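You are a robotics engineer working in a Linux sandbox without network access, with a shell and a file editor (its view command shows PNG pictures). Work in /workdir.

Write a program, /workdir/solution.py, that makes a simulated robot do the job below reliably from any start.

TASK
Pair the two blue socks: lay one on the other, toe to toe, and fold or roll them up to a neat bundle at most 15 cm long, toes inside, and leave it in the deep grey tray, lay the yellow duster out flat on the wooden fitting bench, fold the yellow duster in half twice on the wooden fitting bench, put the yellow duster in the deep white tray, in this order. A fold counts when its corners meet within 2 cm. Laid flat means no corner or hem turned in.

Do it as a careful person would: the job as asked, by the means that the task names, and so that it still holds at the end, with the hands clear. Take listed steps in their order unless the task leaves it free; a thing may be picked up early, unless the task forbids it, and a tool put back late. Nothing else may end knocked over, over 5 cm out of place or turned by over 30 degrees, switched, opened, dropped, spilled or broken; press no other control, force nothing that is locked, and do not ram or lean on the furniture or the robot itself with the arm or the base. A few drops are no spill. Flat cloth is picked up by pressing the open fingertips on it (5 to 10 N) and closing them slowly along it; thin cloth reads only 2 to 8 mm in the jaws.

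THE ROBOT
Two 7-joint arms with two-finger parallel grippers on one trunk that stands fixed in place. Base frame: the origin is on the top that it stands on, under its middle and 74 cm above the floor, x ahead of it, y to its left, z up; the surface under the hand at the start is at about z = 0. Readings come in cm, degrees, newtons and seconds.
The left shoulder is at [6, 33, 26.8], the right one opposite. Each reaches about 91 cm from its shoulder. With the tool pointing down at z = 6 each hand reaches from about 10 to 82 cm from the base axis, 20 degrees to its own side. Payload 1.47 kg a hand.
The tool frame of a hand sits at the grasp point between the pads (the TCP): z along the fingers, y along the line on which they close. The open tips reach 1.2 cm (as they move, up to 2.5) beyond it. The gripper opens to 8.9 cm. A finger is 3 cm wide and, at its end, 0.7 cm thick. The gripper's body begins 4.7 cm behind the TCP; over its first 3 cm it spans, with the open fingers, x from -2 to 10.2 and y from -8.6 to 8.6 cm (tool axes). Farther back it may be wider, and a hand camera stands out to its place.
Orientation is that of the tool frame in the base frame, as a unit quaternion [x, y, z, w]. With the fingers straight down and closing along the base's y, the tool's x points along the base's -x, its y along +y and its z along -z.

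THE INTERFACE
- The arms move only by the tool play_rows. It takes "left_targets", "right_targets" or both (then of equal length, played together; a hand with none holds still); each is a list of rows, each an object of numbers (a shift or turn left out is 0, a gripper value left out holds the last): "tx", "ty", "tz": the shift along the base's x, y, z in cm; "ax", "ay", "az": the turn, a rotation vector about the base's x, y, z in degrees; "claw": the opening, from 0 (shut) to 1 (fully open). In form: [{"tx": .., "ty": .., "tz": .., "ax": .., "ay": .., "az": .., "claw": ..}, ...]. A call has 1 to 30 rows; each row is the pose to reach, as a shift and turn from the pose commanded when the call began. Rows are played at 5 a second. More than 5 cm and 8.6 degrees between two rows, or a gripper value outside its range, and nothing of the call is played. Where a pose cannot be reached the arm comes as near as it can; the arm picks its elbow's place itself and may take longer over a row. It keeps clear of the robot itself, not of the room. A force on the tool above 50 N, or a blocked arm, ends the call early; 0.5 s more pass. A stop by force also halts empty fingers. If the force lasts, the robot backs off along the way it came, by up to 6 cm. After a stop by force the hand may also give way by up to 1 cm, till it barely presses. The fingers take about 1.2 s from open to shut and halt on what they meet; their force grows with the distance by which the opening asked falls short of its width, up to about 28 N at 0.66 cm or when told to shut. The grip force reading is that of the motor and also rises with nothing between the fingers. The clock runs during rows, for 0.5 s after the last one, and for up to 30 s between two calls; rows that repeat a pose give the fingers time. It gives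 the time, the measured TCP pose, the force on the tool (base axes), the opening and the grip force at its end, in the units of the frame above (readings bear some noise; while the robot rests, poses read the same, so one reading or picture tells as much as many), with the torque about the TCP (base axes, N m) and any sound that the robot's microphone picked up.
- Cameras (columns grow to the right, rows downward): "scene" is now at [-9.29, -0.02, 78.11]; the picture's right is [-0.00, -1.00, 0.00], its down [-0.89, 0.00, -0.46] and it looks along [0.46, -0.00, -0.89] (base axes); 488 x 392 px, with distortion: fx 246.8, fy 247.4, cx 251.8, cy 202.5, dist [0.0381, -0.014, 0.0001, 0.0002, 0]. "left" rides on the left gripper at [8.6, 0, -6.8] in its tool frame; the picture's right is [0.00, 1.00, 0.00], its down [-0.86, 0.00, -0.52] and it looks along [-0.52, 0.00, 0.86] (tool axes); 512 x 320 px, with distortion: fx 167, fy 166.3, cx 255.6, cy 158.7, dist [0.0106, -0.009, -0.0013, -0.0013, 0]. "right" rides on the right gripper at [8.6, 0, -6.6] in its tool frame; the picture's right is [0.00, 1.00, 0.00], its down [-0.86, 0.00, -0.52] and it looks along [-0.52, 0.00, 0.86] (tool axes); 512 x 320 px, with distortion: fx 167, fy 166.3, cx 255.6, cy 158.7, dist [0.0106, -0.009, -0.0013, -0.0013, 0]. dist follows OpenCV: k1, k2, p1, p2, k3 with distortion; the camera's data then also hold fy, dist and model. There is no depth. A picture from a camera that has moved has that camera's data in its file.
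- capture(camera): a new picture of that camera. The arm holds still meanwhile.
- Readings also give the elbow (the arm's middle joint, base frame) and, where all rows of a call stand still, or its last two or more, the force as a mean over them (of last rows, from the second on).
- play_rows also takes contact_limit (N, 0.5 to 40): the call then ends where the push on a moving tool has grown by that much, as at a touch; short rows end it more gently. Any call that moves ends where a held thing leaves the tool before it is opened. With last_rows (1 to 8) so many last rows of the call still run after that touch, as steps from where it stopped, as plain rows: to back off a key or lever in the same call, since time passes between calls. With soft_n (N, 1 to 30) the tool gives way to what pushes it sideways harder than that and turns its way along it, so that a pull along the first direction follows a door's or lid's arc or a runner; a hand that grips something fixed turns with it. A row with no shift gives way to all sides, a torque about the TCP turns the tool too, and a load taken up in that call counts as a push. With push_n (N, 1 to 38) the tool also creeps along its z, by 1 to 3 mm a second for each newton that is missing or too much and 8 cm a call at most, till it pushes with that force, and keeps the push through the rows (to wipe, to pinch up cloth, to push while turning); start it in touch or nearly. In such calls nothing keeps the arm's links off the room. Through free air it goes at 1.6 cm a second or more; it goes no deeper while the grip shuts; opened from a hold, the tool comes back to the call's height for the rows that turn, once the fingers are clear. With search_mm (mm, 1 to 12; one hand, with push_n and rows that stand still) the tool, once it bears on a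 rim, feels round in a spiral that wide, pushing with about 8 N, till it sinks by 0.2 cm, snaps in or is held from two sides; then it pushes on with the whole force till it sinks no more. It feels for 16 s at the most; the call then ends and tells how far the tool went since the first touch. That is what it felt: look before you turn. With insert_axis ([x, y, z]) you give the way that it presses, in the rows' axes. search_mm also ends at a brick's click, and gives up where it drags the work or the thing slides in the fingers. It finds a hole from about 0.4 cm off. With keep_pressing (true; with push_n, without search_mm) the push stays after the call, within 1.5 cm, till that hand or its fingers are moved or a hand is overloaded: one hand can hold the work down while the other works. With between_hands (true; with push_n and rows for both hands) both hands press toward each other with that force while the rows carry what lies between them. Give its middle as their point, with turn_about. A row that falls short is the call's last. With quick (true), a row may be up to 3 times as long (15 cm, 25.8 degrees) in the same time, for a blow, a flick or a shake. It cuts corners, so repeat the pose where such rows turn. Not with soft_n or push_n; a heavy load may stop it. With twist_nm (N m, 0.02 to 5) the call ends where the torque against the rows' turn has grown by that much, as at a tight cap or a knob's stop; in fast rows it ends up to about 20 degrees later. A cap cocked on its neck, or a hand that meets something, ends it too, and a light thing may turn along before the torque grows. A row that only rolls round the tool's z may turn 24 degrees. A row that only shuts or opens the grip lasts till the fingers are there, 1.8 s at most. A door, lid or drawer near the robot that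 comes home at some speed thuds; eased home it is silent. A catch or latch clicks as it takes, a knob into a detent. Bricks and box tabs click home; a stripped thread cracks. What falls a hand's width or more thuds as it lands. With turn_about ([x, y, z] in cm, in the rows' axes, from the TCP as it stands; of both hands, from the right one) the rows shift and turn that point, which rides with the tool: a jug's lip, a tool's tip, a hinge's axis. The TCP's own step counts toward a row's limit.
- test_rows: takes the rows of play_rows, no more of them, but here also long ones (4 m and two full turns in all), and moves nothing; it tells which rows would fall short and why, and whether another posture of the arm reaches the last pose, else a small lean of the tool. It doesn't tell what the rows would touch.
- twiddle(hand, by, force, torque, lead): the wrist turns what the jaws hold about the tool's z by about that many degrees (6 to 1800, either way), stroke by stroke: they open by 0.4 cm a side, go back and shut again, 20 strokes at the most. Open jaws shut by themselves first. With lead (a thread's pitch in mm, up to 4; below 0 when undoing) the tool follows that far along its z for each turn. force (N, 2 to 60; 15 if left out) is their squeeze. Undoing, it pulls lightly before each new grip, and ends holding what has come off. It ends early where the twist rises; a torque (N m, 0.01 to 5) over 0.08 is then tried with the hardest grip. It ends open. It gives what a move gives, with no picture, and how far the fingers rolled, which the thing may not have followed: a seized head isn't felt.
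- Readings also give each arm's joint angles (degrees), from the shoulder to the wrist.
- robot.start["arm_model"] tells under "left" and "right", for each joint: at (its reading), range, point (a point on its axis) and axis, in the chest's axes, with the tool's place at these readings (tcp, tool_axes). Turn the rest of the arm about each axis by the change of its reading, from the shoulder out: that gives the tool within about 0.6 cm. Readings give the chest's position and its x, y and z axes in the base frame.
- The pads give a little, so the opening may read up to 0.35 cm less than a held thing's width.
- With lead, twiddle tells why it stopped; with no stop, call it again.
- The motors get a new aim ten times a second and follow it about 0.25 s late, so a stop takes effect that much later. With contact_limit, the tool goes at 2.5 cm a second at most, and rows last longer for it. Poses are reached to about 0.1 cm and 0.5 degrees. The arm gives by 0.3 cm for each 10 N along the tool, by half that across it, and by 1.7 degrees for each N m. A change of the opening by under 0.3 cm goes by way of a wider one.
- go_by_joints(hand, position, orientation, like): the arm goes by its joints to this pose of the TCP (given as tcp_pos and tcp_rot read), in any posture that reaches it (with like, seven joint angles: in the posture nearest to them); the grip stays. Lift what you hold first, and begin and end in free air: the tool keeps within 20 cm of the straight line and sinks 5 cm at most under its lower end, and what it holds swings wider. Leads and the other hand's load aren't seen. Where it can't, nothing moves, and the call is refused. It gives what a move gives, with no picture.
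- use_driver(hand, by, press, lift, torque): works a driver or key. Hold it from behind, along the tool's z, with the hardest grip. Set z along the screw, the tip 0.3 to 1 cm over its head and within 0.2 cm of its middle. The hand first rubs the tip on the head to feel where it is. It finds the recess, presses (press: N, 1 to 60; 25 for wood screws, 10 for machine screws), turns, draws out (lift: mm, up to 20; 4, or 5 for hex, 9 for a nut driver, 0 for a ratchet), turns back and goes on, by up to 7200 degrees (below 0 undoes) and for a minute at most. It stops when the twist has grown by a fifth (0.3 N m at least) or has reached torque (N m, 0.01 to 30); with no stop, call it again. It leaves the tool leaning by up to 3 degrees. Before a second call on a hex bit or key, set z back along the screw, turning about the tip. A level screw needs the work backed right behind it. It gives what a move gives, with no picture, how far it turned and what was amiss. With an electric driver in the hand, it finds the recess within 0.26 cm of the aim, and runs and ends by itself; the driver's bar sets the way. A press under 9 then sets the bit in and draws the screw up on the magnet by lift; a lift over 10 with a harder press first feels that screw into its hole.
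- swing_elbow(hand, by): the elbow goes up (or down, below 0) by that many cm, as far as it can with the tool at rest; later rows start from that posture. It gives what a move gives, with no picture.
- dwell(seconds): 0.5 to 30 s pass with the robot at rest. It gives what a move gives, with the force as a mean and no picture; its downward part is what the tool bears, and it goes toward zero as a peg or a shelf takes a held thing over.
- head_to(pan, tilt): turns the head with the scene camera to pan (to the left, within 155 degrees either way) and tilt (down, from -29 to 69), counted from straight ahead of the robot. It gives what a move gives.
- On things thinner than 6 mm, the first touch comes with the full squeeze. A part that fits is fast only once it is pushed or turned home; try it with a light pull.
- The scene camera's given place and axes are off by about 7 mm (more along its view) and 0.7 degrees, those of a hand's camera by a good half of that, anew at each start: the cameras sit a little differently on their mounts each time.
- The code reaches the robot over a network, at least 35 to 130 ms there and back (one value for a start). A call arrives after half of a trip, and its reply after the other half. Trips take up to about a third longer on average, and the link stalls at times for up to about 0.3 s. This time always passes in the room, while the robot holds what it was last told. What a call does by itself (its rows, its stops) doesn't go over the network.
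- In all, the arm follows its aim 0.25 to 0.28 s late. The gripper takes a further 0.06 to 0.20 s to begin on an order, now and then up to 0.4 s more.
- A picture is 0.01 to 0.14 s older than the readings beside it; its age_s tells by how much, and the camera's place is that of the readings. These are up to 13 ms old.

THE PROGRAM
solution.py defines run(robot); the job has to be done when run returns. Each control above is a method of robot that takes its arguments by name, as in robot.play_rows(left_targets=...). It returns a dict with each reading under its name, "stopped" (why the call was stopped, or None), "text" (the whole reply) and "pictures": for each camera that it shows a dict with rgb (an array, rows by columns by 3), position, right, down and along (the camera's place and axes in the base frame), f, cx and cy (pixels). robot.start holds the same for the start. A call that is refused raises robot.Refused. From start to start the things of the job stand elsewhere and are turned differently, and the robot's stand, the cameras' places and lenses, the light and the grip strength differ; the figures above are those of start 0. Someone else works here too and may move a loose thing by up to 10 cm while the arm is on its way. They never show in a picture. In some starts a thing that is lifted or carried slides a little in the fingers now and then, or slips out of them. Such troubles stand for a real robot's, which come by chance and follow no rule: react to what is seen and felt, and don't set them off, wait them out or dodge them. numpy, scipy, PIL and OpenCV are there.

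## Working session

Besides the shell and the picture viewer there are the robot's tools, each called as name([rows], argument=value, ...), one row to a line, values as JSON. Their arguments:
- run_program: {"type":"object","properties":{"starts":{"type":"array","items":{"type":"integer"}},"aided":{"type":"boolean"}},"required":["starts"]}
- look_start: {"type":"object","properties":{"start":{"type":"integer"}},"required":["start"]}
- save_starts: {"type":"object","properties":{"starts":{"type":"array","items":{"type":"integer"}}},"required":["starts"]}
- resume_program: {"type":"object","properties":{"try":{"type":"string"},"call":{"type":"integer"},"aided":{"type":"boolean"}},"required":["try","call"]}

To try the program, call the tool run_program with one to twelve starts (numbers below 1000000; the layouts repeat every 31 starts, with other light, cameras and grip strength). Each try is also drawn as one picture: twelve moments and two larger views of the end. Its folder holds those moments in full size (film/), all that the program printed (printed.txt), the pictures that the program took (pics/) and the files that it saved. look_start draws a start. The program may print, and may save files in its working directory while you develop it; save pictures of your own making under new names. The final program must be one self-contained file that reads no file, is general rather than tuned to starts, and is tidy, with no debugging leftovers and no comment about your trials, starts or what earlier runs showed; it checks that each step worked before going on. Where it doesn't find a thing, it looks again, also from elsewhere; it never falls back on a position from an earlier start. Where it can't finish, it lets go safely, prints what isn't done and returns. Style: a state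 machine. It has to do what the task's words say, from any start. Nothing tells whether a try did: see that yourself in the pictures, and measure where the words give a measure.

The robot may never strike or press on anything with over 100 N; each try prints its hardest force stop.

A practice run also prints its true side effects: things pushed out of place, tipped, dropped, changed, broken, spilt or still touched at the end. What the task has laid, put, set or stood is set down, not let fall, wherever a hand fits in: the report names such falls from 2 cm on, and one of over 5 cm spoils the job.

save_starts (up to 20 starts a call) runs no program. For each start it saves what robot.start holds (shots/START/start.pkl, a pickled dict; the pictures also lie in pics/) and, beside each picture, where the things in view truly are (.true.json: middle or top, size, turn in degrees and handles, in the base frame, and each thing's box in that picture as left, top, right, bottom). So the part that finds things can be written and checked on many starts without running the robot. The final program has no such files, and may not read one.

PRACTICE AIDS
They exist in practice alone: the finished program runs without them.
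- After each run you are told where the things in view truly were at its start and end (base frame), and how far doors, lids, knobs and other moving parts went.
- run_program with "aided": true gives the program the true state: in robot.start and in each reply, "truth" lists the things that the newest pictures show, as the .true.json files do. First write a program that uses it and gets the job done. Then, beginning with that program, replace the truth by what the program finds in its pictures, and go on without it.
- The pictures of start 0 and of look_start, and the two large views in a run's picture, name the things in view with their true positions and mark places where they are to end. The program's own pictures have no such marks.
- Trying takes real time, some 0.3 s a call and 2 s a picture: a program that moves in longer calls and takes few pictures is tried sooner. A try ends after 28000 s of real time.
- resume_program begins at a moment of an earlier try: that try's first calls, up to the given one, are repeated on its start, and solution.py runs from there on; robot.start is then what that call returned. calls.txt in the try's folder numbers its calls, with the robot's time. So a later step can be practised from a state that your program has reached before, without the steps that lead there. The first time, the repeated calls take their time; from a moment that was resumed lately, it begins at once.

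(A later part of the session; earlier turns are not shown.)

```bash
cd /workdir && cat src/a_geometry.py
```

```text
"""Pairs the blue socks and puts them in the grey tray, then lays out the yellow duster, folds it
twice and puts it in the white tray.

Lengths are in cm and angles in degrees, in the robot's base frame; the bench top is at z = 0.
"""
from dataclasses import dataclass, field, replace
from itertools import chain, permutations, product, repeat

import cv2
import numpy as np
from scipy import ndimage
from scipy.optimize import least_squares
from scipy.spatial.transform import Rotation

HANDS = ("left", "right")
OTHER = {"left": "right", "right": "left"}
SHOULDER = {"left": np.array([6.0, 33.0, 26.8]), "right": np.array([6.0, -33.0, 26.8])}
OPEN = 8.89                 # widest opening of the jaws
CAMERA_IN_TOOL = np.array([8.6, 0.0, -6.7])
CAMERA_AXES = np.array([[0.0, 1.0, 0.0], [-0.855, 0.0, -0.518], [-0.518, 0.0, 0.855]])     # right, down, along
UPPER_ARM, FOREARM = 29.8, 35.1
ELBOW_SET = 10.2            # angle from the upper arm's axis forward to the elbow
FOREARM_SET = 12.75         # angle from the line between elbow and wrist down to the forearm's axis
HAND_LENGTH = 27.2          # from the shut fingertips back to the wrist
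WRIST_OFFSET = 7.6          # from the tool's axis across to the wrist joint
WRIST_SPAN = (14.0, 63.4)   # usable distances of the wrist joint from the shoulder
SHELF_HEIGHT, SHELF_DEPTH = 63.0, 24.0      # of the shelf on the wall behind the bench
ARM_BASE, MAST = 8.5, 4.0   # radii of the arms' bases and of the head's mast
ROLL_LIMIT = 160.0          # of the camera's heading, from straight away from the shoulder
SIGN = {"left": 1.0, "right": -1.0}
CLEAR = 11.0                # height at which the fingertips pass over everything on the bench
FINGER_END = 0.7            # thickness of a fingertip
TRAY_SIDE, TRAY_HEIGHT, TRAY_FLOOR = 20.0, 4.6, 0.4


class Setback(Exception):
    """A step went wrong in a way that a new look and another attempt may mend."""


class NoWay(Setback):
    """The robot refused a move; nothing has moved."""


# --------------------------------------------------------------------------------------------
# Plane geometry and poses
# --------------------------------------------------------------------------------------------

def unit(angle):
    return np.stack([np.cos(np.radians(angle)), np.sin(np.radians(angle))], -1)


def heading(v):
    return np.degrees(np.arctan2(v[..., 1], v[..., 0]))


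def wrap(angle, around=0.0, period=360.0):
    return (angle - around + period / 2) % period - period / 2 + around


def norm(v):
    return np.linalg.norm(v, axis=-1)


def direction(v):
    return v / np.maximum(norm(v), 1e-9)[..., None]


def left_of(v):
    return np.stack([-v[..., 1], v[..., 0]], -1)


def dot(a, b):
    return (a * b).sum(axis=-1)


def cross(a, b):
    return a[..., 0] * b[..., 1] - a[..., 1] * b[..., 0]


def turned(v, angle):
    c, s = unit(angle)
    return np.asarray(v) @ np.array([[c, s], [-s, c]])


def raised(xy, z):
    xy, z = np.broadcast_arrays(xy, np.asarray(z)[..., None])
    return np.concatenate([xy, z[..., :1]], -1)


def fit_line(points):
    """Middle and direction of the best line through points, pointing from the first to the last."""
    middle = points.mean(axis=0)
    along = np.linalg.svd(points - middle, full_matrices=False)[2][0]
    return middle, along if along @ (points[-1] - points[0]) >= 0 else -along


def meet(a, b):
    """Where two lines, each given as (point, direction), cross."""
    slope = cross(a[1], b[1])
    return a[0] + a[1] * cross(b[0] - a[0], b[1]) / (slope if abs(slope) > 1e-6 else 1e-6)


def finger_length(opening):
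    """How far the fingertips reach beyond the TCP: they swing forward as they close."""
    return 5.5 * np.sqrt(1 - (0.6448 - (OPEN - opening) / 11) ** 2) - 3.0


@dataclass
class Pose:
    """A hand's pose: where its fingertips are, the heading of its camera side (the jaws close
    across that), and the heading and angle by which the fingers lean from straight down."""
    xy: np.ndarray
    z: float
    turn: float
    lean: np.ndarray = field(default_factory=lambda: np.zeros(2))

    def rotation(self):
        tilt = Rotation.from_rotvec([self.lean[1], -self.lean[0], 0.0], degrees=True)
        return tilt * Rotation.from_euler("yz", [180.0, self.turn - 180.0], degrees=True)

    def axes(self):
        """The directions of the camera side, of the jaws' closing and of the fingers. The fields may be arrays."""
        way, (cos, sin) = direction(self.lean), np.moveaxis(unit(norm(self.lean)), -1, 0)
        level = [raised(v + way * (dot(v, way) * (cos - 1))[..., None], dot(v, way) * sin) for v in (unit(self.turn), unit(self.turn + 90))]
        return *level, raised(way * sin[..., None], -cos)

    def gripper(self, opening):
        """Points on the outside of the fingers and on the lower edges of the gripper's body."""
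        back = np.arange(0.0, 7.1, 0.7)
        out = np.minimum(opening / 2 + FINGER_END + 0.53 * back, 8.6)
        points = [(x, side * y, -b) for x in (-1.5, 1.5) for side in (-1, 1) for y, b in zip(out, back)]
        points += [(x, y, -4.7 - finger_length(opening)) for x in np.linspace(-2.0, 10.2, 6) for y in (-3.5, 0.0, 3.5)]
        return raised(self.xy, self.z)[..., None, :] + np.array(points) @ np.stack(np.broadcast_arrays(*self.axes()), -2)

    def tcp(self, opening):
        return np.r_[self.xy, self.z] - self.rotation().apply([0.0, 0.0, finger_length(opening)])

    def toward(self, other, share):
        return Pose(self.xy + (other.xy - self.xy) * share, self.z + (other.z - self.z) * share,
                    self.turn + (other.turn - self.turn) * share, self.lean + (other.lean - self.lean) * share)

    def at(self, index):
        """One pose out of a pose whose fields are arrays."""
        shape = np.broadcast_shapes(self.xy.shape[:-1], np.shape(self.z), np.shape(self.turn))
        xy, lean = (np.broadcast_to(v, shape + (2,))[index] for v in (self.xy, self.lean))
        return Pose(xy, *(float(np.broadcast_to(v, shape)[index]) for v in (self.z, self.turn)), lean)

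    def shifted(self, by=(0.0, 0.0), up=0.0):
        return replace(self, xy=self.xy + by, z=self.z + up)

    @staticmethod
    def stacked(poses):
        return Pose(*(np.array([getattr(pose, name) for pose in poses]) for name in ("xy", "z", "turn", "lean")))

    @staticmethod
    def of_joints(hand, joints):
        """The poses of an arm with its elbow straight up, for rows of joint angles."""
        bearing, upper, fore = -SIGN[hand] * joints[:, 0], joints[:, 1], joints[:, 1] + joints[:, 3]
        fingers = fore + joints[:, 5]
        rise, reach = (UPPER_ARM * unit(upper + ELBOW_SET) + FOREARM * unit(fore - FOREARM_SET)
                       + WRIST_OFFSET * unit(fingers - 90) + HAND_LENGTH * unit(fingers)).T
        return Pose(SHOULDER[hand][:2] + unit(bearing) * reach[:, None], SHOULDER[hand][2] + rise,
                    bearing + SIGN[hand] * joints[:, 6], unit(bearing) * (180 - fingers)[:, None])

    @staticmethod
    def of_tool(tcp, rotation, opening):
        fingers = rotation.apply([0.0, 0.0, 1.0])
        lean = direction(fingers[:2]) * np.degrees(np.arccos(np.clip(-fingers[2], -1, 1)))
        upright = Rotation.from_rotvec([-lean[1], lean[0], 0.0], degrees=True) * rotation
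        tip = tcp + fingers * finger_length(opening)
        return Pose(tip[:2], float(tip[2]), heading(upright.apply([1.0, 0.0, 0.0])), lean)


@dataclass
class Box:
    """A rectangle on the bench."""
    centre: np.ndarray
    angle: float
    size: np.ndarray

    def local(self, xy):
        return turned(xy - self.centre, -self.angle)

    def distance(self, xy):
        """How far points are outside it; below zero inside."""
        beyond = np.abs(self.local(xy)) - self.size / 2
        return norm(np.maximum(beyond, 0.0)) + np.minimum(beyond.max(axis=-1), 0.0)

    def corners(self):
        return self.centre + turned(np.array([[1, 1], [-1, 1], [-1, -1], [1, -1]]) * self.size / 2, self.angle)

    @staticmethod
    def around(points):
        """The least rectangle round points, with its long side first."""
        centre, size, angle = cv2.minAreaRect(np.asarray(points, np.float32))
        return Box(np.array(centre), angle + 90 * (size[0] < size[1]), np.array(sorted(size, reverse=True)))


class Balls:
    """Balls that cover something. Their centres may have leading axes, for many places at once."""

    def __init__(self, centres, radii):
        self.centres, self.radii = np.asarray(centres, float), np.asarray(radii, float)

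    def gap(self, other):
        apart = norm(self.centres[..., :, None, :] - other.centres[..., None, :, :])
        return (apart - self.radii[:, None] - other.radii).min(axis=(-1, -2))


class Arm(Balls):
    """An arm at a pose, with its elbow straight up. The pose's fields may be arrays."""
    RADII = np.array([8.8, 6.5, 6.5, 5.0, 6.0, 5.5, 10.5, 7.5, 4.5, 5.0, 5.0])
    TOPS = np.array([8.8, 6.0, 6.0, 4.7, 6.0, 5.0, 5.3, 5.3, 4.5, 5.0, 5.0])     # how far each part rises over its middle
    HAND = slice(-3, None)

    def __init__(self, hand, pose):
        def slope_of(v):
            return np.degrees(np.arctan2(dot(v, outward), v[..., 2]))

        def sloping(angle):
            return raised(outward[..., :2] * unit(angle)[..., 1:], unit(angle)[..., 0])

        shoulder, tip = SHOULDER[hand], raised(pose.xy, pose.z)
        camera, across, fingers = pose.axes()
        flange, body = tip - HAND_LENGTH * fingers, tip - 9.5 * fingers
        outward = raised(direction((flange - shoulder)[..., :2]), 0.0)
        wrist = flange - WRIST_OFFSET * direction(outward - fingers * dot(outward, fingers)[..., None])
        span = norm(wrist - shoulder)
        bend = np.arccos(np.clip((UPPER_ARM ** 2 + span ** 2 - FOREARM ** 2) / (2 * UPPER_ARM * span), -1, 1))
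        upper = slope_of(wrist - shoulder) - np.degrees(bend) - ELBOW_SET
        elbow = shoulder + UPPER_ARM * sloping(upper + ELBOW_SET)
        fore = slope_of(wrist - elbow) + FOREARM_SET
        parts = [shoulder + 15.5 * sloping(upper), *(elbow + raised(side * left_of(outward), 0.0) for side in (-7.0, 1.5)),
                 *(wrist - length * sloping(fore) for length in (28.0, 21.0, 11.0)), wrist, flange,
                 body + 8.6 * camera, body + 3.0 * across, body - 3.0 * across]
        super().__init__(np.stack(np.broadcast_arrays(*parts), -2), self.RADII)
        self.roll = pose.turn - heading(outward)
        self.joints = (-SIGN[hand] * heading(outward), upper, 0.0, fore - upper, 0.0, slope_of(fingers) % 360 - fore, SIGN[hand] * self.roll)
        self.limits = np.minimum(np.minimum(span - WRIST_SPAN[0], WRIST_SPAN[1] - span), (ROLL_LIMIT - np.abs(self.roll)) / 3)


class Room:
    """The bench, the walls that may stand along it, the trays on it and where an idle hand waits."""

    def __init__(self, bench):
        self.bench = bench
        self.trays = {}
        normals = unit(bench.angle + np.arange(4) * 90.0)
        offsets = normals @ bench.centre + np.tile(bench.size / 2, 2)
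        back = 1 if offsets[1] > offsets[3] else 3
        right_end = 0 if normals[0, 1] < normals[2, 1] else 2
        self.wall_normals = normals[[back, right_end]]
        self.wall_offsets = np.maximum(offsets[[back, right_end]], self.wall_normals @ SHOULDER["right"][:2] + Arm.RADII[0] + 0.7)
        self.home = {hand: self.farthest_aside(hand) for hand in HANDS}

    def farthest_aside(self, hand):
        bearing, reach = (v.ravel() for v in np.meshgrid(SIGN[hand] * np.arange(-45.0, 61.0, 5.0), np.arange(29.0, 56.0, 2.0)))
        poses = Pose(SHOULDER[hand][:2] + reach[:, None] * unit(bearing), CLEAR, bearing)
        return poses.at(np.argmax(SIGN[hand] * poses.xy[:, 1] - reach + 30 * np.minimum(self.margin(hand, poses), 1.0)))

    def off_obstacles(self, xy):
        """How far points of the bench top are from the trays and the robot's own feet."""
        feet = [norm(xy - foot[:2]) - 7.5 for foot in (*SHOULDER.values(), np.zeros(2))]
        return np.min(feet + [tray.distance(xy) for tray in self.trays.values()], axis=0)

    def free(self, xy):
        """How far points are inside the clear part of the bench top."""
        return np.minimum(-self.bench.distance(xy), self.off_obstacles(xy))

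    def off_walls(self, arm):
        """How far an arm is from the walls and the shelf. The narrow room under the shelf counts threefold."""
        gaps = self.wall_offsets - arm.centres[..., :2] @ self.wall_normals.T - arm.radii[:, None]
        under_shelf = np.maximum(SHELF_HEIGHT - arm.centres[..., 2] - arm.TOPS, gaps[..., 0] - SHELF_DEPTH)
        return np.minimum(gaps.min(axis=-1), 3 * under_shelf).min(axis=-1)

    def off_rims(self, pose, opening):
        """How far the gripper is from the walls of the trays, be it inside or outside them."""
        points = pose.gripper(opening)
        over = np.maximum(points[..., 2] - TRAY_HEIGHT, 0.0)
        return np.min([np.hypot(tray.distance(points[..., :2]), over).min(axis=-1) for tray in self.trays.values()], axis=0) - 0.5

    def off_idle(self, hand, pose):
        """How far an arm is from the other one at its home."""
        return Arm(hand, pose).gap(Arm(OTHER[hand], self.home[OTHER[hand]]))

    def margin(self, hand, pose, alone=False):
        """The room, in cm, that an arm has left at poses to its own limits, the robot and the walls,
        and when it works alone also to the other arm at home."""
        arm = Arm(hand, pose)
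        xy = arm.centres[..., :2]
        off_bases = [(norm(xy - base[:2]) - ARM_BASE - arm.radii)[..., Arm.HAND].min(axis=-1) for base in SHOULDER.values()]
        margin = np.min([arm.limits, self.off_walls(arm), (norm(xy) - MAST - arm.radii).min(axis=-1), *off_bases], axis=0)
        return np.minimum(margin, self.off_idle(hand, pose)) if alone else margin

    def leaning(self, hand, pose, alone=False):
        """The least extra lean, away from the shoulder or toward it, that brings poses within
        reach, and the margin that they have with it."""
        outward = direction(pose.xy - SHOULDER[hand][:2])
        best_lean, best = pose.lean + 0 * outward, self.margin(hand, pose)
        for extra in np.outer(np.arange(5.0, 46.0, 5.0), (1, -1)).ravel():
            if np.all(best >= 0):
                break
            lean = pose.lean + outward * extra
            margin = self.margin(hand, replace(pose, lean=lean))
            better = (best < 0) & (margin > best + 0.2) & (norm(lean) <= 55)
            best_lean, best = np.where(better[..., None], lean, best_lean), np.where(better, margin, best)
        return best_lean, np.minimum(best, self.off_idle(hand, replace(pose, lean=best_lean))) if alone else best

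    def within_reach(self, hand, pose):
        return replace(pose, lean=self.leaning(hand, pose)[0])


def unwound(hand, pose):
    """The same pose with its turn counted so that the wrist is not rolled past its stop."""
    return replace(pose, turn=pose.turn + wrap(Arm(hand, pose).roll) - Arm(hand, pose).roll)


def by_finger(xy, z, side, turn, tilt, opening):
    """The pose that has the finger on one side at a place, and higher than the other by a tilt."""
    cos, sin = unit(tilt)
    return Pose(xy - side * cos * opening / 2, z - sin * opening / 2, turn, side * tilt)
```

```bash
cd /workdir && cat src/b_vision.py; cat dev/rep.py; cat dev/v_peek.py dev/v_socks.py dev/lg.sh dev/lc.sh
```

```text
# --------------------------------------------------------------------------------------------
# Pictures
# --------------------------------------------------------------------------------------------

BENCH_SIZE = np.array([134.0, 78.0])
WOOD = np.array([1.21, 1.0, 0.733])     # the bench's red, green and blue in neutral light


class Grid:
    """A square raster on a level plane; rows run along x and columns along y."""

    def __init__(self, centre, half, cell):
        self.cell = cell
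        self.origin = np.asarray(centre, float) - half
        steps = np.arange(int(2 * half / cell) + 1) * cell
        self.points = np.stack(np.meshgrid(self.origin[0] + steps, self.origin[1] + steps, indexing="ij"), -1)

    def sample(self, values, xy, outside=0.0):
        index = np.moveaxis((np.asarray(xy, float) - self.origin) / self.cell, -1, 0)
        flat = ndimage.map_coordinates(values.astype(np.float32), index.reshape(2, -1), order=1, cval=outside)
        return flat.reshape(index.shape[1:])

    def blobs(self, mask, least_area):
        """The connected parts of a mask, largest first."""
        labels, count = ndimage.label(mask)
        areas = np.bincount(labels.ravel(), minlength=count + 1)[1:] * self.cell ** 2
        return [labels == i + 1 for i in np.argsort(-areas) if areas[i] >= least_area]

    def outline(self, mask, spacing):
        """Evenly spaced points anticlockwise round a blob."""
        contours = cv2.findContours(mask.astype(np.uint8), cv2.RETR_EXTERNAL, cv2.CHAIN_APPROX_NONE)[0]
        points = self.origin + max(contours, key=len)[:, 0, ::-1] * self.cell
        points = ndimage.gaussian_filter1d(points, 1.2, axis=0, mode="wrap")
        if cross(points, np.roll(points, -1, axis=0)).sum() < 0:
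            points = points[::-1]
        loop = np.vstack([points, points[:1]])
        run = np.r_[0.0, np.cumsum(norm(np.diff(loop, axis=0)))]
        marks = np.linspace(0, run[-1], max(int(run[-1] / spacing), 8), endpoint=False)
        return np.stack([np.interp(marks, run, loop[:, k]) for k in range(2)], -1)


class View:
    """One picture with the place of its camera."""

    def __init__(self, picture):
        self.rgb = np.asarray(picture["rgb"], np.float32)
        self.position = np.array(picture["position"], float)
        self.axes = np.array([picture["right"], picture["down"], picture["along"]], float)
        self.focal = np.array([picture["f"], picture.get("fy", picture["f"])], float)
        self.middle = np.array([picture["cx"], picture["cy"]], float)
        self.lens = np.array(picture.get("dist", np.zeros(5)), float)
        self.blocked = np.zeros(self.rgb.shape[:2], bool)

    def project(self, points):
        local = (np.asarray(points, float) - self.position) @ self.axes.T
        depth = np.maximum(local[..., 2], 1e-3)
        x, y = local[..., 0] / depth, local[..., 1] / depth
        k1, k2, p1, p2, k3 = self.lens
        r2 = np.minimum(x * x + y * y, 4.5)
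        gain = 1 + r2 * (k1 + r2 * (k2 + r2 * k3))
        bent = np.stack([x * gain + 2 * p1 * x * y + p2 * (r2 + 2 * x * x),
                         y * gain + p1 * (r2 + 2 * y * y) + 2 * p2 * x * y], -1)
        return np.where(local[..., 2:] > 0.5, np.clip(bent * self.focal + self.middle, -1e4, 1e4), -1e4)

    def from_above(self, grid, z):
        """The colours of a level plane as seen from above, and where that plane is in view."""
        points = np.dstack([grid.points, np.full(grid.points.shape[:2], z)])
        pixels = self.project(points).astype(np.float32)
        colours = cv2.remap(cv2.GaussianBlur(self.rgb, (0, 0), 0.6), pixels, None, cv2.INTER_LINEAR)
        seen = cv2.remap((~self.blocked).astype(np.float32), pixels, None, cv2.INTER_LINEAR) > 0.99
        return colours + 4.0, seen

    def balance(self, bench):
        """Takes the colour cast out of the picture, judged by the bench's wood."""
        grid = Grid(bench.centre, 80.0, 1.0)
        colours, seen = self.from_above(grid, 0.0)
        tint = colours / colours[..., 1:2] / WOOD
        wood = seen & (bench.distance(grid.points) < -2.0) & (np.abs(np.log(tint)) < [0.13, 1.0, 0.2]).all(axis=-1)
        if wood.sum() > 100:
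            self.rgb = ((self.rgb + 4.0) / np.median(tint[wood], axis=0) - 4.0).astype(np.float32)

    def block(self, balls):
        """Marks the parts of the picture that balls cover."""
        canvas = self.blocked.astype(np.uint8)
        for centre, radius in zip(balls.centres, balls.radii):
            ray = direction(centre - self.position)
            side = direction(np.cross(ray, self.axes[1]))
            pixels = self.project(centre + 1.05 * radius * unit(np.arange(0.0, 360.0, 30.0)) @ [side, np.cross(ray, side)])
            if pixels.min() > -1e4:
                cv2.fillConvexPoly(canvas, cv2.convexHull(pixels.round().astype(np.int32)), 1)
        self.blocked = canvas > 0

    def block_fingers(self, tcp, rotation, opening):
        """Marks the parts of a hand camera's picture that its own gripper covers."""
        canvas = np.zeros(self.blocked.shape, np.uint8)
        end = finger_length(opening)
        for side in (-1, 1):
            corners = [[x, side * (opening / 2 + y), z] for x in (-1.7, 1.7)
                       for y, z in ((-0.15, end + 0.15), (1.1, end + 0.15), (-0.3, -4.7), (4.4, -4.7), (2.0, end - 2.5))]
            pixels = self.project(tcp + rotation.apply(corners))
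            cv2.fillConvexPoly(canvas, cv2.convexHull(pixels.round().astype(np.int32)), 1)
        canvas[int(self.project(tcp + rotation.apply([2.0, 0.0, -4.4]))[1]):] = 1
        self.blocked = canvas > 0

    def mount_error(self, tcp, rotation):
        """How far a hand camera sits from its given place, in tool axes, judged by where its open
        fingertips appear. None if they do not stand out from what is behind them."""
        def expected(error):
            marks = []
            for side in (-1, 1):
                near = self.project(tcp + rotation.apply([1.43, side * (OPEN / 2 + 0.49), 1.2] - error))
                far = self.project(tcp + rotation.apply([-1.0, side * OPEN / 2, 1.2] - error))
                marks += [near[0], near[1], far[0]]
            return np.array(marks)

        found = []
        for side, (u, v, _) in zip((-1, 1), expected(np.zeros(3)).round().astype(int).reshape(2, 3)):
            window = cv2.GaussianBlur(self.rgb[v - 16:v + 44, u - 28:u + 28].max(axis=2), (0, 0), 0.6)
            window = cv2.resize(window, None, fx=4, fy=4, interpolation=cv2.INTER_CUBIC)
            dark, light = np.percentile(window, [12, 60])
            labels, _ = ndimage.label(window < (dark + light) / 2)
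            if light < 1.6 * dark or not labels[-1].any():
                return None
            rows, columns = np.nonzero(labels == np.bincount(labels[-1])[1:].argmax() + 1)
            innermost = columns.max() + 1 if side < 0 else columns.min()
            found += [(columns[rows < rows.min() + 10].mean() + 0.5) / 4 + u - 28.5,
                      rows.min() / 4 + v - 16.5, innermost / 4 + u - 28.5]
        fit = least_squares(lambda error: expected(error) - found, np.zeros(3))
        return fit.x if np.abs(fit.fun).max() < 1.5 and norm(fit.x) < 2.0 else None


def is_yellow(colours):
    red, green, blue = np.moveaxis(colours, -1, 0)
    fair = (green > 1.9 * blue) & (red < 1.55 * green) & (red > green) & (red > 35)
    return ndimage.binary_propagation(fair & (green > 2.25 * blue), mask=fair)


def is_blue(colours):
    red, green, blue = np.moveaxis(colours, -1, 0)
    sure = (blue > 1.42 * red) & (blue > 1.17 * green) & (blue > 30)
    sure = ndimage.binary_opening(sure, iterations=2)
    return ndimage.binary_dilation(sure, iterations=4, mask=blue > red)


@dataclass
class Corner:
    """A corner of an outline."""
    xy: np.ndarray
    inward: np.ndarray      # along its bisector
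    angle: float
    legs: tuple             # how far the outline runs straight before and after it
    blunt: float            # how far the outline stays from the point
    index: int

    def quality(self):
        """Near 1 for a sharp right angle with straight sides, as a cloth's own corner has."""
        sides = np.clip(np.array(self.legs) / 6.0, 0.0, 1.0) ** 0.7
        return float(np.exp(-((self.angle - 88) / 20) ** 2 - (max(self.blunt - 0.3, 0.0) / 0.45) ** 2) * sides.prod())


class Shape:
    """A patch of cloth as seen from above."""
    SPACING = 0.2           # of the outline's points
    SPAN = 9                # points to either side over which an angle is taken

    def __init__(self, grid, mask, seen):
        self.grid, self.mask, self.seen = grid, ndimage.binary_fill_holes(mask), seen
        self.points = grid.points[self.mask]
        self.area = len(self.points) * grid.cell ** 2
        self.centre = self.points.mean(axis=0)
        self.outline = grid.outline(self.mask, self.SPACING)
        self.unseen = grid.sample(ndimage.binary_erosion(seen, iterations=3), self.outline) < 0.5
        self.whole = not self.unseen.any()
        self.box = Box.around(self.outline)

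    def cut_at_notches(self):
        """The patches that it falls into when it is cut between its two sharpest notches."""
        angles = self.angles()
        notches = np.nonzero(angles == ndimage.maximum_filter1d(angles, 25, mode="wrap"))[0]
        ends = self.outline[notches[np.argsort(-angles[notches])[:2]]]
        ends = (ends + 0.5 * direction(ends - ends.mean(axis=0)) - self.grid.origin) / self.grid.cell
        mask = cv2.line(self.mask.astype(np.uint8), *map(tuple, ends[[0, -1], ::-1].round().astype(int).tolist()), 0, 2)
        return [Shape(self.grid, blob, self.seen) for blob in self.grid.blobs(mask > 0, 25.0)]

    def distance(self, xy):
        """How far points are outside it; below zero inside."""
        cells = ndimage.distance_transform_edt(~self.mask) - ndimage.distance_transform_edt(self.mask)
        return self.grid.sample(cells * self.grid.cell, xy, outside=50.0)

    def end(self, outward):
        """Where the outline crosses the line that leads outward from the middle."""
        along, across = turned(self.points - self.centre, -heading(outward)).T
        return self.centre + outward * along[np.abs(across) < 1.5].max()

    def extent(self, along):
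        """Its length along a direction and its width across that."""
        return np.ptp(turned(self.outline, -heading(along)), axis=0)

    def arc(self, index, start, end):
        """The outline from start to end cm after the point with this index."""
        first, last = round(start / self.SPACING), round(end / self.SPACING)
        step = 1 if last >= first else -1
        return self.outline[(index + np.arange(first, last + step, step)) % len(self.outline)]

    def straight_run(self, index, sign):
        length = 2.0
        while length < 40:
            points = self.arc(index, sign * 0.7, sign * (length + 0.5))
            middle, along = fit_line(points)
            if np.abs(cross(points - middle, along)).max() > 0.2 + 0.01 * length:
                break
            length += 0.5
        return length

    def angles(self):
        """The inner angle at each point of the outline."""
        before, after = (np.roll(self.outline, shift, axis=0) - self.outline for shift in (self.SPAN, -self.SPAN))
        return (heading(before) - heading(after)) % 360

    def corners(self, widest=140.0):
        angles, span = self.angles(), self.SPAN
        sharpest = angles == ndimage.minimum_filter1d(angles, 2 * span + 1, mode="wrap")
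        hidden = ndimage.maximum_filter1d(self.unseen.astype(int), 2 * span + 1, mode="wrap") > 0
        found = []
        for i in np.nonzero(sharpest & (angles < widest) & ~hidden)[0]:
            legs = [self.straight_run(i, sign) for sign in (-1, 1)]
            back, ahead = (fit_line(self.arc(i, sign * 0.7, sign * min(max(leg - 0.5, 2.0), 4.5)))
                           for sign, leg in zip((-1, 1), legs))
            point = meet(back, ahead)
            blunt = float(norm(self.arc(i, -1.5, 1.5) - point).min())
            found.append(Corner(point if blunt < 0.7 else self.outline[i], direction(back[1] + ahead[1]),
                                (heading(back[1]) - heading(ahead[1])) % 360, tuple(legs), blunt, int(i)))
        return found


def cloth_in(view, colour, around, z=0.3, half=34.0, least_area=25.0):
    """The patches of a colour within a square on the bench, largest first."""
    grid = Grid(around, half, 0.1)
    colours, seen = view.from_above(grid, z)
    return [Shape(grid, blob, seen) for blob in grid.blobs(colour(colours) & seen, least_area)]


def shift_since(shape, view, colour, near):
    """How far a shape's outline round a point is out in a newer picture; None if it is not there."""
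    grid = Grid(near, 9.0, 0.1)
    colours, seen = view.from_above(grid, 0.3)
    mask = ndimage.binary_opening(colour(colours) & seen, iterations=2)
    distance = ndimage.distance_transform_edt(~(mask & ndimage.binary_dilation(seen & ~mask))) * grid.cell
    points = shape.outline[norm(shape.outline - near) < norm(shape.outline - near).min() + 3.5]
    points = points[grid.sample(ndimage.binary_erosion(seen, iterations=6), points) > 0.5]
    if len(points) < 10 or not mask.any():
        return None
    shifts = Grid(np.zeros(2), 1.5, 0.1).points.reshape(-1, 2)
    misfit = np.minimum(grid.sample(distance, points + shifts[:, None], 1.0), 1.0).mean(axis=1)
    best = (misfit + 0.06 * norm(shifts)).argmin()
    return shifts[best] if misfit[best] < 0.5 else None


def square_corners(shape):
    """The corners, in order, of a patch that has four square corners and straight sides; else None."""
    corners = sorted(sorted(shape.corners(), key=Corner.quality)[-4:], key=lambda corner: corner.index)
    if not shape.whole or len(corners) < 4 or min(corner.quality() for corner in corners) < 0.45:
        return None
    points = np.array([corner.xy for corner in corners])
    sides = np.roll(points, -1, axis=0) - points
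    dents = cross(direction(sides)[:, None], shape.outline - points[:, None]).min(axis=0)
    return corners if np.abs(dents).max() < 1.3 else None


class Sock:
    """The middle line of a sock, or of two that lie on each other: from the toe by the bend to the cuff."""

    def __init__(self, shape, toward_cuff=None):
        self.shape, box = shape, shape.box
        along, across = box.local(shape.points).T
        marks = np.linspace(-1, 1, 15) * max(box.size[0] / 2 - 5.0, 1.0)
        slices = [across[np.abs(along - mark) < 0.5] for mark in marks]
        line = box.centre + turned(np.c_[marks, [piece.mean() for piece in slices]], box.angle)
        halves = fit_line(line[5::-1]), fit_line(line[-6:])
        self.bend = meet(*halves) if abs(cross(halves[0][1], halves[1][1])) > 0.4 else line[7]
        ends = []
        for _, outward in halves:
            out = (shape.points - self.bend) @ outward
            blunt = np.sum(out > out.max() - 2.5) if toward_cuff is None else outward @ toward_cuff
            ends.append((blunt, outward, self.bend + outward * out.max()))
        (_, self.foot, self.toe), (_, self.leg, self.cuff) = sorted(ends, key=lambda end: end[0])
        self.chord = direction(self.cuff - self.toe)
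        self.heel_side = np.sign(cross(self.chord, self.bend - self.toe))      # 1 on the chord's left
        self.length = norm(self.toe - self.bend) + norm(self.cuff - self.bend)
        self.width = max(np.ptp(piece) for piece in slices)

    def on_foot(self, back, aside):
        """The point that lies so far back from the toe, and so far from the middle line toward the sole."""
        return self.toe - self.foot * back - left_of(self.foot) * self.heel_side * aside


class Surfaces:
    """Where a level plane in a picture shows cloth, wood, or something grey or white."""

    def __init__(self, view, grid, z):
        colours, seen = view.from_above(grid, z)
        self.cloth = seen & (is_yellow(colours) | is_blue(colours))
        bare = seen & ~self.cloth & (colours.max(axis=-1) > 30)
        self.warmth = np.log(colours[..., 0] / colours[..., 2])
        self.brightness = colours[..., 1]
        self.wood = bare & (self.warmth > np.percentile(np.r_[self.warmth[bare], 0.5], 88) - 0.3)
        self.plain = bare & ~self.wood


def bench_in(views):
    """The rectangle of the wooden top that the robot stands on, from the head's pictures. It is
    fitted to the wood's edges together with the error in the camera's mounting."""
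    grid = Grid((20.0, 10.0), 115.0, 0.5)
    woods = [ndimage.binary_opening(Surfaces(view, grid, 0.0).wood, iterations=3) for view in views]
    parts = grid.blobs(ndimage.binary_dilation(np.any(woods, axis=0), iterations=4), 3000.0)
    if not parts:
        return None
    rough = Box.around(grid.points[parts[0] & np.any(woods, axis=0)])
    rays = []
    for view, wood in zip(views, woods):
        edge = grid.points[ndimage.binary_dilation(~wood) & wood & ndimage.binary_erosion(view.from_above(grid, 0.0)[1], iterations=3)]
        edge = edge[np.abs(rough.distance(edge)) < 9.0][::3]
        rays.append((np.c_[edge, np.zeros(len(edge))] - view.position) @ view.axes.T)

    def misfit(x, tolerance):
        bench, shift, twist = Box(x[:2], x[2], BENCH_SIZE), x[3:6], Rotation.from_rotvec(x[6:], degrees=True)
        parts = [x[3:] * tolerance * 0.4] * 8
        for view, local in zip(views, rays):
            origin, ray = view.position + shift @ view.axes, twist.apply(local) @ view.axes
            parts.append(bench.distance(origin[:2] - ray[:, :2] * origin[2] / ray[:, 2:]))
        return np.concatenate(parts)

    x = np.r_[rough.centre, rough.angle, np.zeros(6)]
    for tolerance in (4.0, 2.0, 1.0):
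        x = least_squares(misfit, x, loss="arctan", f_scale=tolerance, args=(tolerance,)).x
    return Box(x[:2], x[2], BENCH_SIZE)


def tray_gone(view, tray):
    """Whether a picture shows the bench's wood where a tray should be."""
    grid = Grid(tray.centre, 30.0, 0.4)
    wood = ndimage.binary_opening(Surfaces(view, grid, TRAY_HEIGHT).wood, iterations=2)
    return np.sum(wood & (tray.distance(grid.points) < -1.5)) * grid.cell ** 2 > 12.0


def trays_in(view, bench, around):
    """The trays that a hand's picture shows near a point, each as (how white it is, its rim)."""
    grid = Grid(around, 42.0, 0.4)
    rim, foot = Surfaces(view, grid, TRAY_HEIGHT), Surfaces(view, grid, 0.0)
    on_bench = bench.distance(grid.points) < 1.0
    plain = rim.plain & on_bench & ~foot.wood
    inside = (plain - 3.0 * rim.wood - 0.7 * foot.wood - 1.0 * ~on_bench).astype(np.float32)
    outside = (rim.wood | foot.wood).astype(np.float32)
    offsets, trays = Grid(np.zeros(2), 18.0, grid.cell).points, []
    for _ in range(2):
        fits = []
        for angle in np.arange(0.0, 90.0, 2.5):
            beyond = Box(np.zeros(2), angle, np.full(2, TRAY_SIDE)).distance(offsets)
            score = sum(cv2.filter2D(values, -1, part.astype(np.float32), borderType=cv2.BORDER_CONSTANT)
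                        for values, part in ((inside, beyond < 0), (outside, (beyond >= 0) & (beyond < 1.6))))
            fits.append((score.max(), Box(grid.points.reshape(-1, 2)[score.argmax()], angle, np.full(2, TRAY_SIDE))))
        tray = max(fits, key=lambda fit: fit[0])[1]
        within = tray.distance(grid.points) < -0.5
        if plain[within].mean() < 0.5 or rim.wood[within].mean() > 0.05:
            break
        near, floor = rim.wood & (tray.distance(grid.points) < 12.0), plain & (tray.distance(grid.points) < -2.0)
        brighter = np.percentile(rim.brightness[floor], 70) / np.median(rim.brightness[near])
        warmer = np.median(rim.warmth[floor]) - np.median(rim.warmth[near])
        trays.append(((brighter - 1.28) / 0.2 + (warmer + 0.51) / 0.05, tray))
        inside[within] = -3.0
    return trays
import sys,glob,json,re,numpy as np,os
# rep.py RUN [starts]: one block per start with the true measures at each inspection
run=sys.argv[1]; only=os.environ.get('ONLY','')
dirs=sorted(glob.glob(f'/workdir/runs/{run}_start*'),key=lambda d:int(d.split('start')[1]))
N=lambda v:np.linalg.norm(v,axis=-1)
for d in dirs:
    s=int(d.split('start')[1])
    if sys.argv[2:] and str(s) not in sys.argv[2:]: continue
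    out=[]; blue=[]; yell=None; state=''; t=0
    for line in open(d+'/log.txt'):
        if line.startswith('=='): state=line[3:].strip()
        elif line.startswith('['):
            m=re.search(r' t([\d.]+)',line); t=m[1] if m else t
            if 'capture' in line: blue=[]
        elif line.startswith('     T'):
            c=np.array(json.loads(line[12:line.index(' top')])); top,op=float(line.split()[-3]),float(line.split()[-1])
            if 'T blue' in line: blue.append((c,top))
            else: yell=(c,top,op)
        elif line.startswith('SEEN'):
            seen=eval(line[5:]); sz='+'.join(f'{a}:{b[0]}x{b[1]}'+(f'/{c}' if 'socks' in state and state[-1]>'2' else '') for a,b,c in seen)
            if 'socks' in state and len(blue)==2 and state[-1]!='0' and only!='d':
                a,b=blue[0][0][:,:2],blue[1][0][:,:2]
                if state[-1]=='1':
                    if blue[0][0][:,2].mean()>blue[1][0][:,2].mean(): lo=1
                    else: lo=0
                a,b=blue[lo][0][:,:2],blue[1-lo][0][:,:2]
                o=a[2:].mean(0); w=(a[2]-a[3])/N(a[2]-a[3]); l=np.array([-w[1],w[0]]); l*=np.sign(l@(a[0]+b[0]-2*o)) if state[-1]<'3' else np.sign(-l[0]*w[1]+l[1]*w[0])*hand
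                if state[-1]=='1': hand=np.sign(-l[0]*w[1]+l[1]*w[0])
                f=lambda p:'(%.1f,%.1f)'%((p-o)@l,(p-o)@w)
                x=f'S{state[-1]} {sz}'
                if state[-1]=='1': x+=f' toe{f(b[0]-a[0]+o)} cuff{f(b[2:].mean(0))}'
                else: x+=f' T{f(a[0])}{f(b[0])}'
                if state[-1]>'2': x+=f' H{f(a[1])}'
                out.append(x)
            elif 'duster' in state and yell and only!='s':
                c=yell[0][:,:2]; D=N(c[:,None]-c); k=state[-1]
                if k=='0': out.append(f'D0 {yell[2]}'+(f' {sz}' if yell[2]>.9 else ''))
                elif k=='1': out.append(f'D1 {sz} m'+','.join(f'{x:.1f}' for x in np.sort(D[np.triu_indices(4,1)])[:2]))
                else:
                    if k=='2': order=np.argsort(yell[0][:,2])
                    a=np.radians((ax[1]-ax[2]+45)%90-45+ax[2]); u=np.array([np.cos(a),np.sin(a)]); v=np.array([-u[1],u[0]]); v*=np.sign(v@(c.mean(0)-ax[0])); e=c[order[1:]]-c[order[0]]
                    out.append(f'D{k} {sz} m{D.max():.1f} u'+','.join(f'{x:.1f}' for x in e@u)+' v'+','.join(f'{x:.1f}' for x in e@v)+f' top{yell[1]}')
        elif line.startswith('VAR'): out.append(line[4:].strip().replace('dict','').replace(' ','')+'\n  ') if not os.environ.get('NOVAR') else 0
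        elif line.startswith('AX'): ax=eval(line[3:])
        elif line.startswith('SETBACK'): out.append(f'!{state}: {line[8:70].strip()}')
        elif line.startswith('ROOM') and os.environ.get('ROOM'): out.append(line.strip().replace('np.float64',''))
        elif re.match(r'\w*Error',line): out.append(line.strip()[:90])
    print(s,f'(L{s%31},{t}s)',' | '.join(out))
exec(open('/workdir/dev/t1.py').read())
import os
# v_peek.py cols pattern starts...: the middle of the hand pictures taken during a step
cols=int(sys.argv[1]); ims=[]; skip=int(os.environ.get('SKIP',1))
for s in sys.argv[3:]:
    for p in sys.argv[2].split(','):
        for f in views(s,p,os.environ.get('R','*'))[skip:]:
            v=pv(f); im=np.clip(v.rgb[70:270,131:381]*float(os.environ.get('G',1)),0,255).astype(np.uint8).copy(); text(im,f'{s} {os.path.basename(f)[:-4]}'.replace('_left','').replace('_right','')); ims.append(im)
tile(ims,cols)
exec(open('/workdir/dev/t1.py').read())
import os,re
# v_socks.py cols pattern starts...: overview pictures of the socks with true marks
def truth_after(f,key='blue'):
    d=os.path.dirname(os.path.dirname(f)); n=int(os.path.basename(f)[:3]); out=[]; on=False
    for line in open(d+'/log.txt'):
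        if line.startswith('['): on=line.startswith(f'[{n}] ')
        elif on and line.startswith('     T '+key): out.append(np.array(json.loads(line[12:line.index(' top')])))
    return out
if __name__=='__main__':
  cols=int(sys.argv[1]); ims=[]; half=float(os.environ.get('H',14)); key=os.environ.get('K','blue')
  for s in sys.argv[3:]:
    for f in sum([views(s,p,os.environ.get('R','*')) for p in sys.argv[2].split(',')],[]):
        v=pv(f); b=os.path.basename(f)[:-4].split('_')
        if b[1]=='scene' or v.position[2]<30: continue
        sh=cloth_in(v,is_blue if key=='blue' else is_yellow,v.position[:2])
        if not sh or norm(sh[0].centre-v.position[:2])>26: continue
        im,px=top(v,sh[0].box.centre,half,z=1.5 if key=='blue' else 0.5,cell=half/125); im=np.clip(im*(1.5 if key=='blue' else 1.0),0,255).astype(np.uint8)
        for k,c in enumerate(truth_after(f,key)):
            for j,p in enumerate(c): cv2.circle(im,px(p),3,[(255,0,0),(0,255,0),(255,255,0) if key=='blue' else (0,0,255),(255,255,0) if key=='blue' else (0,0,0)][j],1 if k else -1)
        text(im,f'{s} {"_".join(b[2:])} {b[0]} {sh[0].box.size.round(1)} {sh[0].area:.0f}',(3,im.shape[0]-5)); ims.append(im)
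  tile(ims,cols)
#!/bin/bash
# lg.sh START [run]: compact log of the newest run of that start
d=$(ls -d /workdir/runs/${2:-*}_start$1 | tail -1)
sed -E 's/stopped in row//; s/; the c[a-z ]*  r/ r/; s/np.float64//g; s/array//g; s/([0-9]\.[0-9][0-9])[0-9]+/\1/g; s/play_rows/P/; s/the force on the tool changed by as much as was asked[^[]* ([lr]) \[/touch \1 [/' $d/log.txt | cut -c1-${W:-220}
#!/bin/bash
# lc.sh START [run]: log without captures, truth, elbows and joints
W=400 /workdir/dev/lg.sh $1 $2 | grep -v "capture\|     T" | sed -E 's/ E\[[^]]*\] J\[[^]]*\]//g; s/ r[0-9]+ t[0-9.]+//; s/ +/ /g; s/Pose//g; s/, lean=\(\[0\., 0\.\]\)//g' | cut -c1-${C:-170}
```

```bash
cd /workdir && R=027 H=12 python dev/v_socks.py 6 'inspect_socks2,inspect_socks3,inspect_socks4' 5 9 14 16 19 24; cp view/a.png view/b.png; R=027 H=12 python dev/v_socks.py 6 'inspect_socks2,inspect_socks3,inspect_socks4' 0 1 3 7 30
```

```text
Traceback (most recent call last):
  File "/workdir/dev/v_socks.py", line 22, in <module>
    tile(ims,cols)
    ~~~~^^^^^^^^^^
  File "<string>", line 13, in tile
ValueError: max() iterable argument is empty
Traceback (most recent call last):
  File "/workdir/dev/v_socks.py", line 22, in <module>
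    tile(ims,cols)
    ~~~~^^^^^^^^^^
  File "<string>", line 13, in tile
ValueError: max() iterable argument is empty
```

View /workdir/view/b.png

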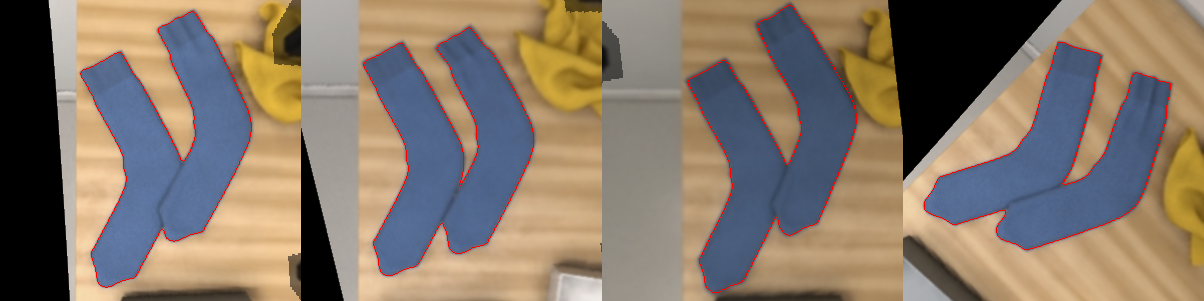

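```bash
cd /workdir && cat dev/t1.py; ls runs/027_start5/views | tr '\n' ' '
```

```text
import sys,json,glob; 
src=''.join(open(f).read() for f in sorted(glob.glob('/workdir/src/[a-y]_*.py'))); exec(src)
np.set_printoptions(precision=2,suppress=True,linewidth=160)
def loadv(f):
    p=json.load(open(f[:-4]+'.json')); p['rgb']=cv2.imread(f)[:,:,::-1].copy(); return View(p)
def top(view,centre,half=20,z=0.3,cell=0.1):
    g=Grid(centre,half,cell); c,seen=view.from_above(g,z); im=np.clip(c-4,0,255).astype(np.uint8)[::-1,::-1].copy()
    im[~seen[::-1,::-1]]//=2
    n=im.shape[0]-1
    px=lambda p:(int(round(n-(p[1]-g.origin[1])/cell)),int(round(n-(p[0]-g.origin[0])/cell)))
    return im,px
def tile(ims,cols,out='/workdir/view/a.png'):
    h=max(i.shape[0] for i in ims); w=max(i.shape[1] for i in ims)
    ims=[np.pad(i,((0,h-i.shape[0]),(0,w-i.shape[1]),(0,0))) for i in ims]
    while len(ims)%cols: ims.append(np.zeros_like(ims[0]))
    cv2.imwrite(out,np.vstack([np.hstack(ims[i:i+cols]) for i in range(0,len(ims),cols)])[:,:,::-1])
def text(im,t,p=(3,12),c=(255,0,0)): cv2.putText(im,t,p,0,0.42,c,1,cv2.LINE_AA)
def show_duster(v,around,half=21,cell=0.1):
    sh=cloth_in(v,is_yellow,around)
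    if not sh: return top(v,around,half,cell=cell)[0]
    s=sh[0]; im,px=top(v,s.box.centre,half,cell=cell)
    for c in s.corners():
        cv2.circle(im,px(c.xy),2,(255,0,0),-1); text(im,f'{c.quality():.2f} {c.angle:.0f}',(px(c.xy)[0]-30,px(c.xy)[1]-5),(0,0,160))
    text(im,f'{s.area:.0f} {s.whole}'); return im
import pickle
def pv(f):
    d=pickle.load(open(f,'rb')); v=View.__new__(View); v.__dict__.update(d); v.rgb=v.rgb.astype(np.float32); v.blocked=np.unpackbits(d['blocked'])[:v.rgb.shape[0]*v.rgb.shape[1]].reshape(v.rgb.shape[:2])>0; return v
def views(start,pat,run='*'):
    d=sorted(glob.glob(f'/workdir/runs/{run}_start{start}'))[-1]; return sorted(glob.glob(f'{d}/views/{pat}.pkl'))
002_scene_survey.pkl 004_scene_survey.pkl 006_scene_survey.pkl 014_right_survey.pkl 018_left_survey.pkl 020_left_inspect_socks0.pkl 023_left_stack_socks.pkl 033_left_inspect_socks0.pkl 037_left_stack_socks.pkl 046_left_inspect_socks0.pkl 049_left_stack_socks.pkl 060_left_inspect_socks1.pkl 063_left_fold_toes.pkl 067_left_fold_toes.pkl 069_left_fold_toes.pkl 071_left_fold_toes.pkl 075_left_inspect_socks2.pkl 078_left_fold_heels.pkl 082_left_fold_heels.pkl 084_left_fold_heels.pkl 086_left_fold_heels.pkl 090_left_inspect_socks3.pkl 093_left_stow_socks.pkl 097_left_stow_socks.pkl 101_left_stow_socks.pkl 103_left_stow_socks.pkl 105_left_stow_socks.pkl 110_left_inspect_socks4.pkl 112_left_inspect_duster0.pkl 115_left_drag_duster.pkl 124_left_inspect_duster0.pkl 127_left_drag_duster.pkl 136_left_inspect_duster0.pkl 140_left_spread_duster.pkl 141_right_spread_duster.pkl 152_left_inspect_duster0.pkl 154_left_inspect_duster0.pkl 158_left_spread_duster.pkl 159_right_spread_duster.pkl 172_left_inspect_duster0.pkl 176_right_drag_duster.pkl 187_left_inspect_duster0.pkl 190_left_inspect_duster0.pkl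 193_left_inspect_duster0.pkl 195_left_inspect_duster0.pkl 197_left_inspect_duster0.pkl 199_left_inspect_duster0.pkl 201_left_inspect_duster0.pkl 203_left_inspect_duster0.pkl 
```

```bash
cd /workdir && R=027 H=12 python dev/v_socks.py 6 '*inspect_socks[234]' 5 9 14 16 19 24; cp view/a.png view/b.png; R=027 H=12 python dev/v_socks.py 6 '*inspect_socks[234]' 0 1 3 7 30
```

```text
(no output)
```

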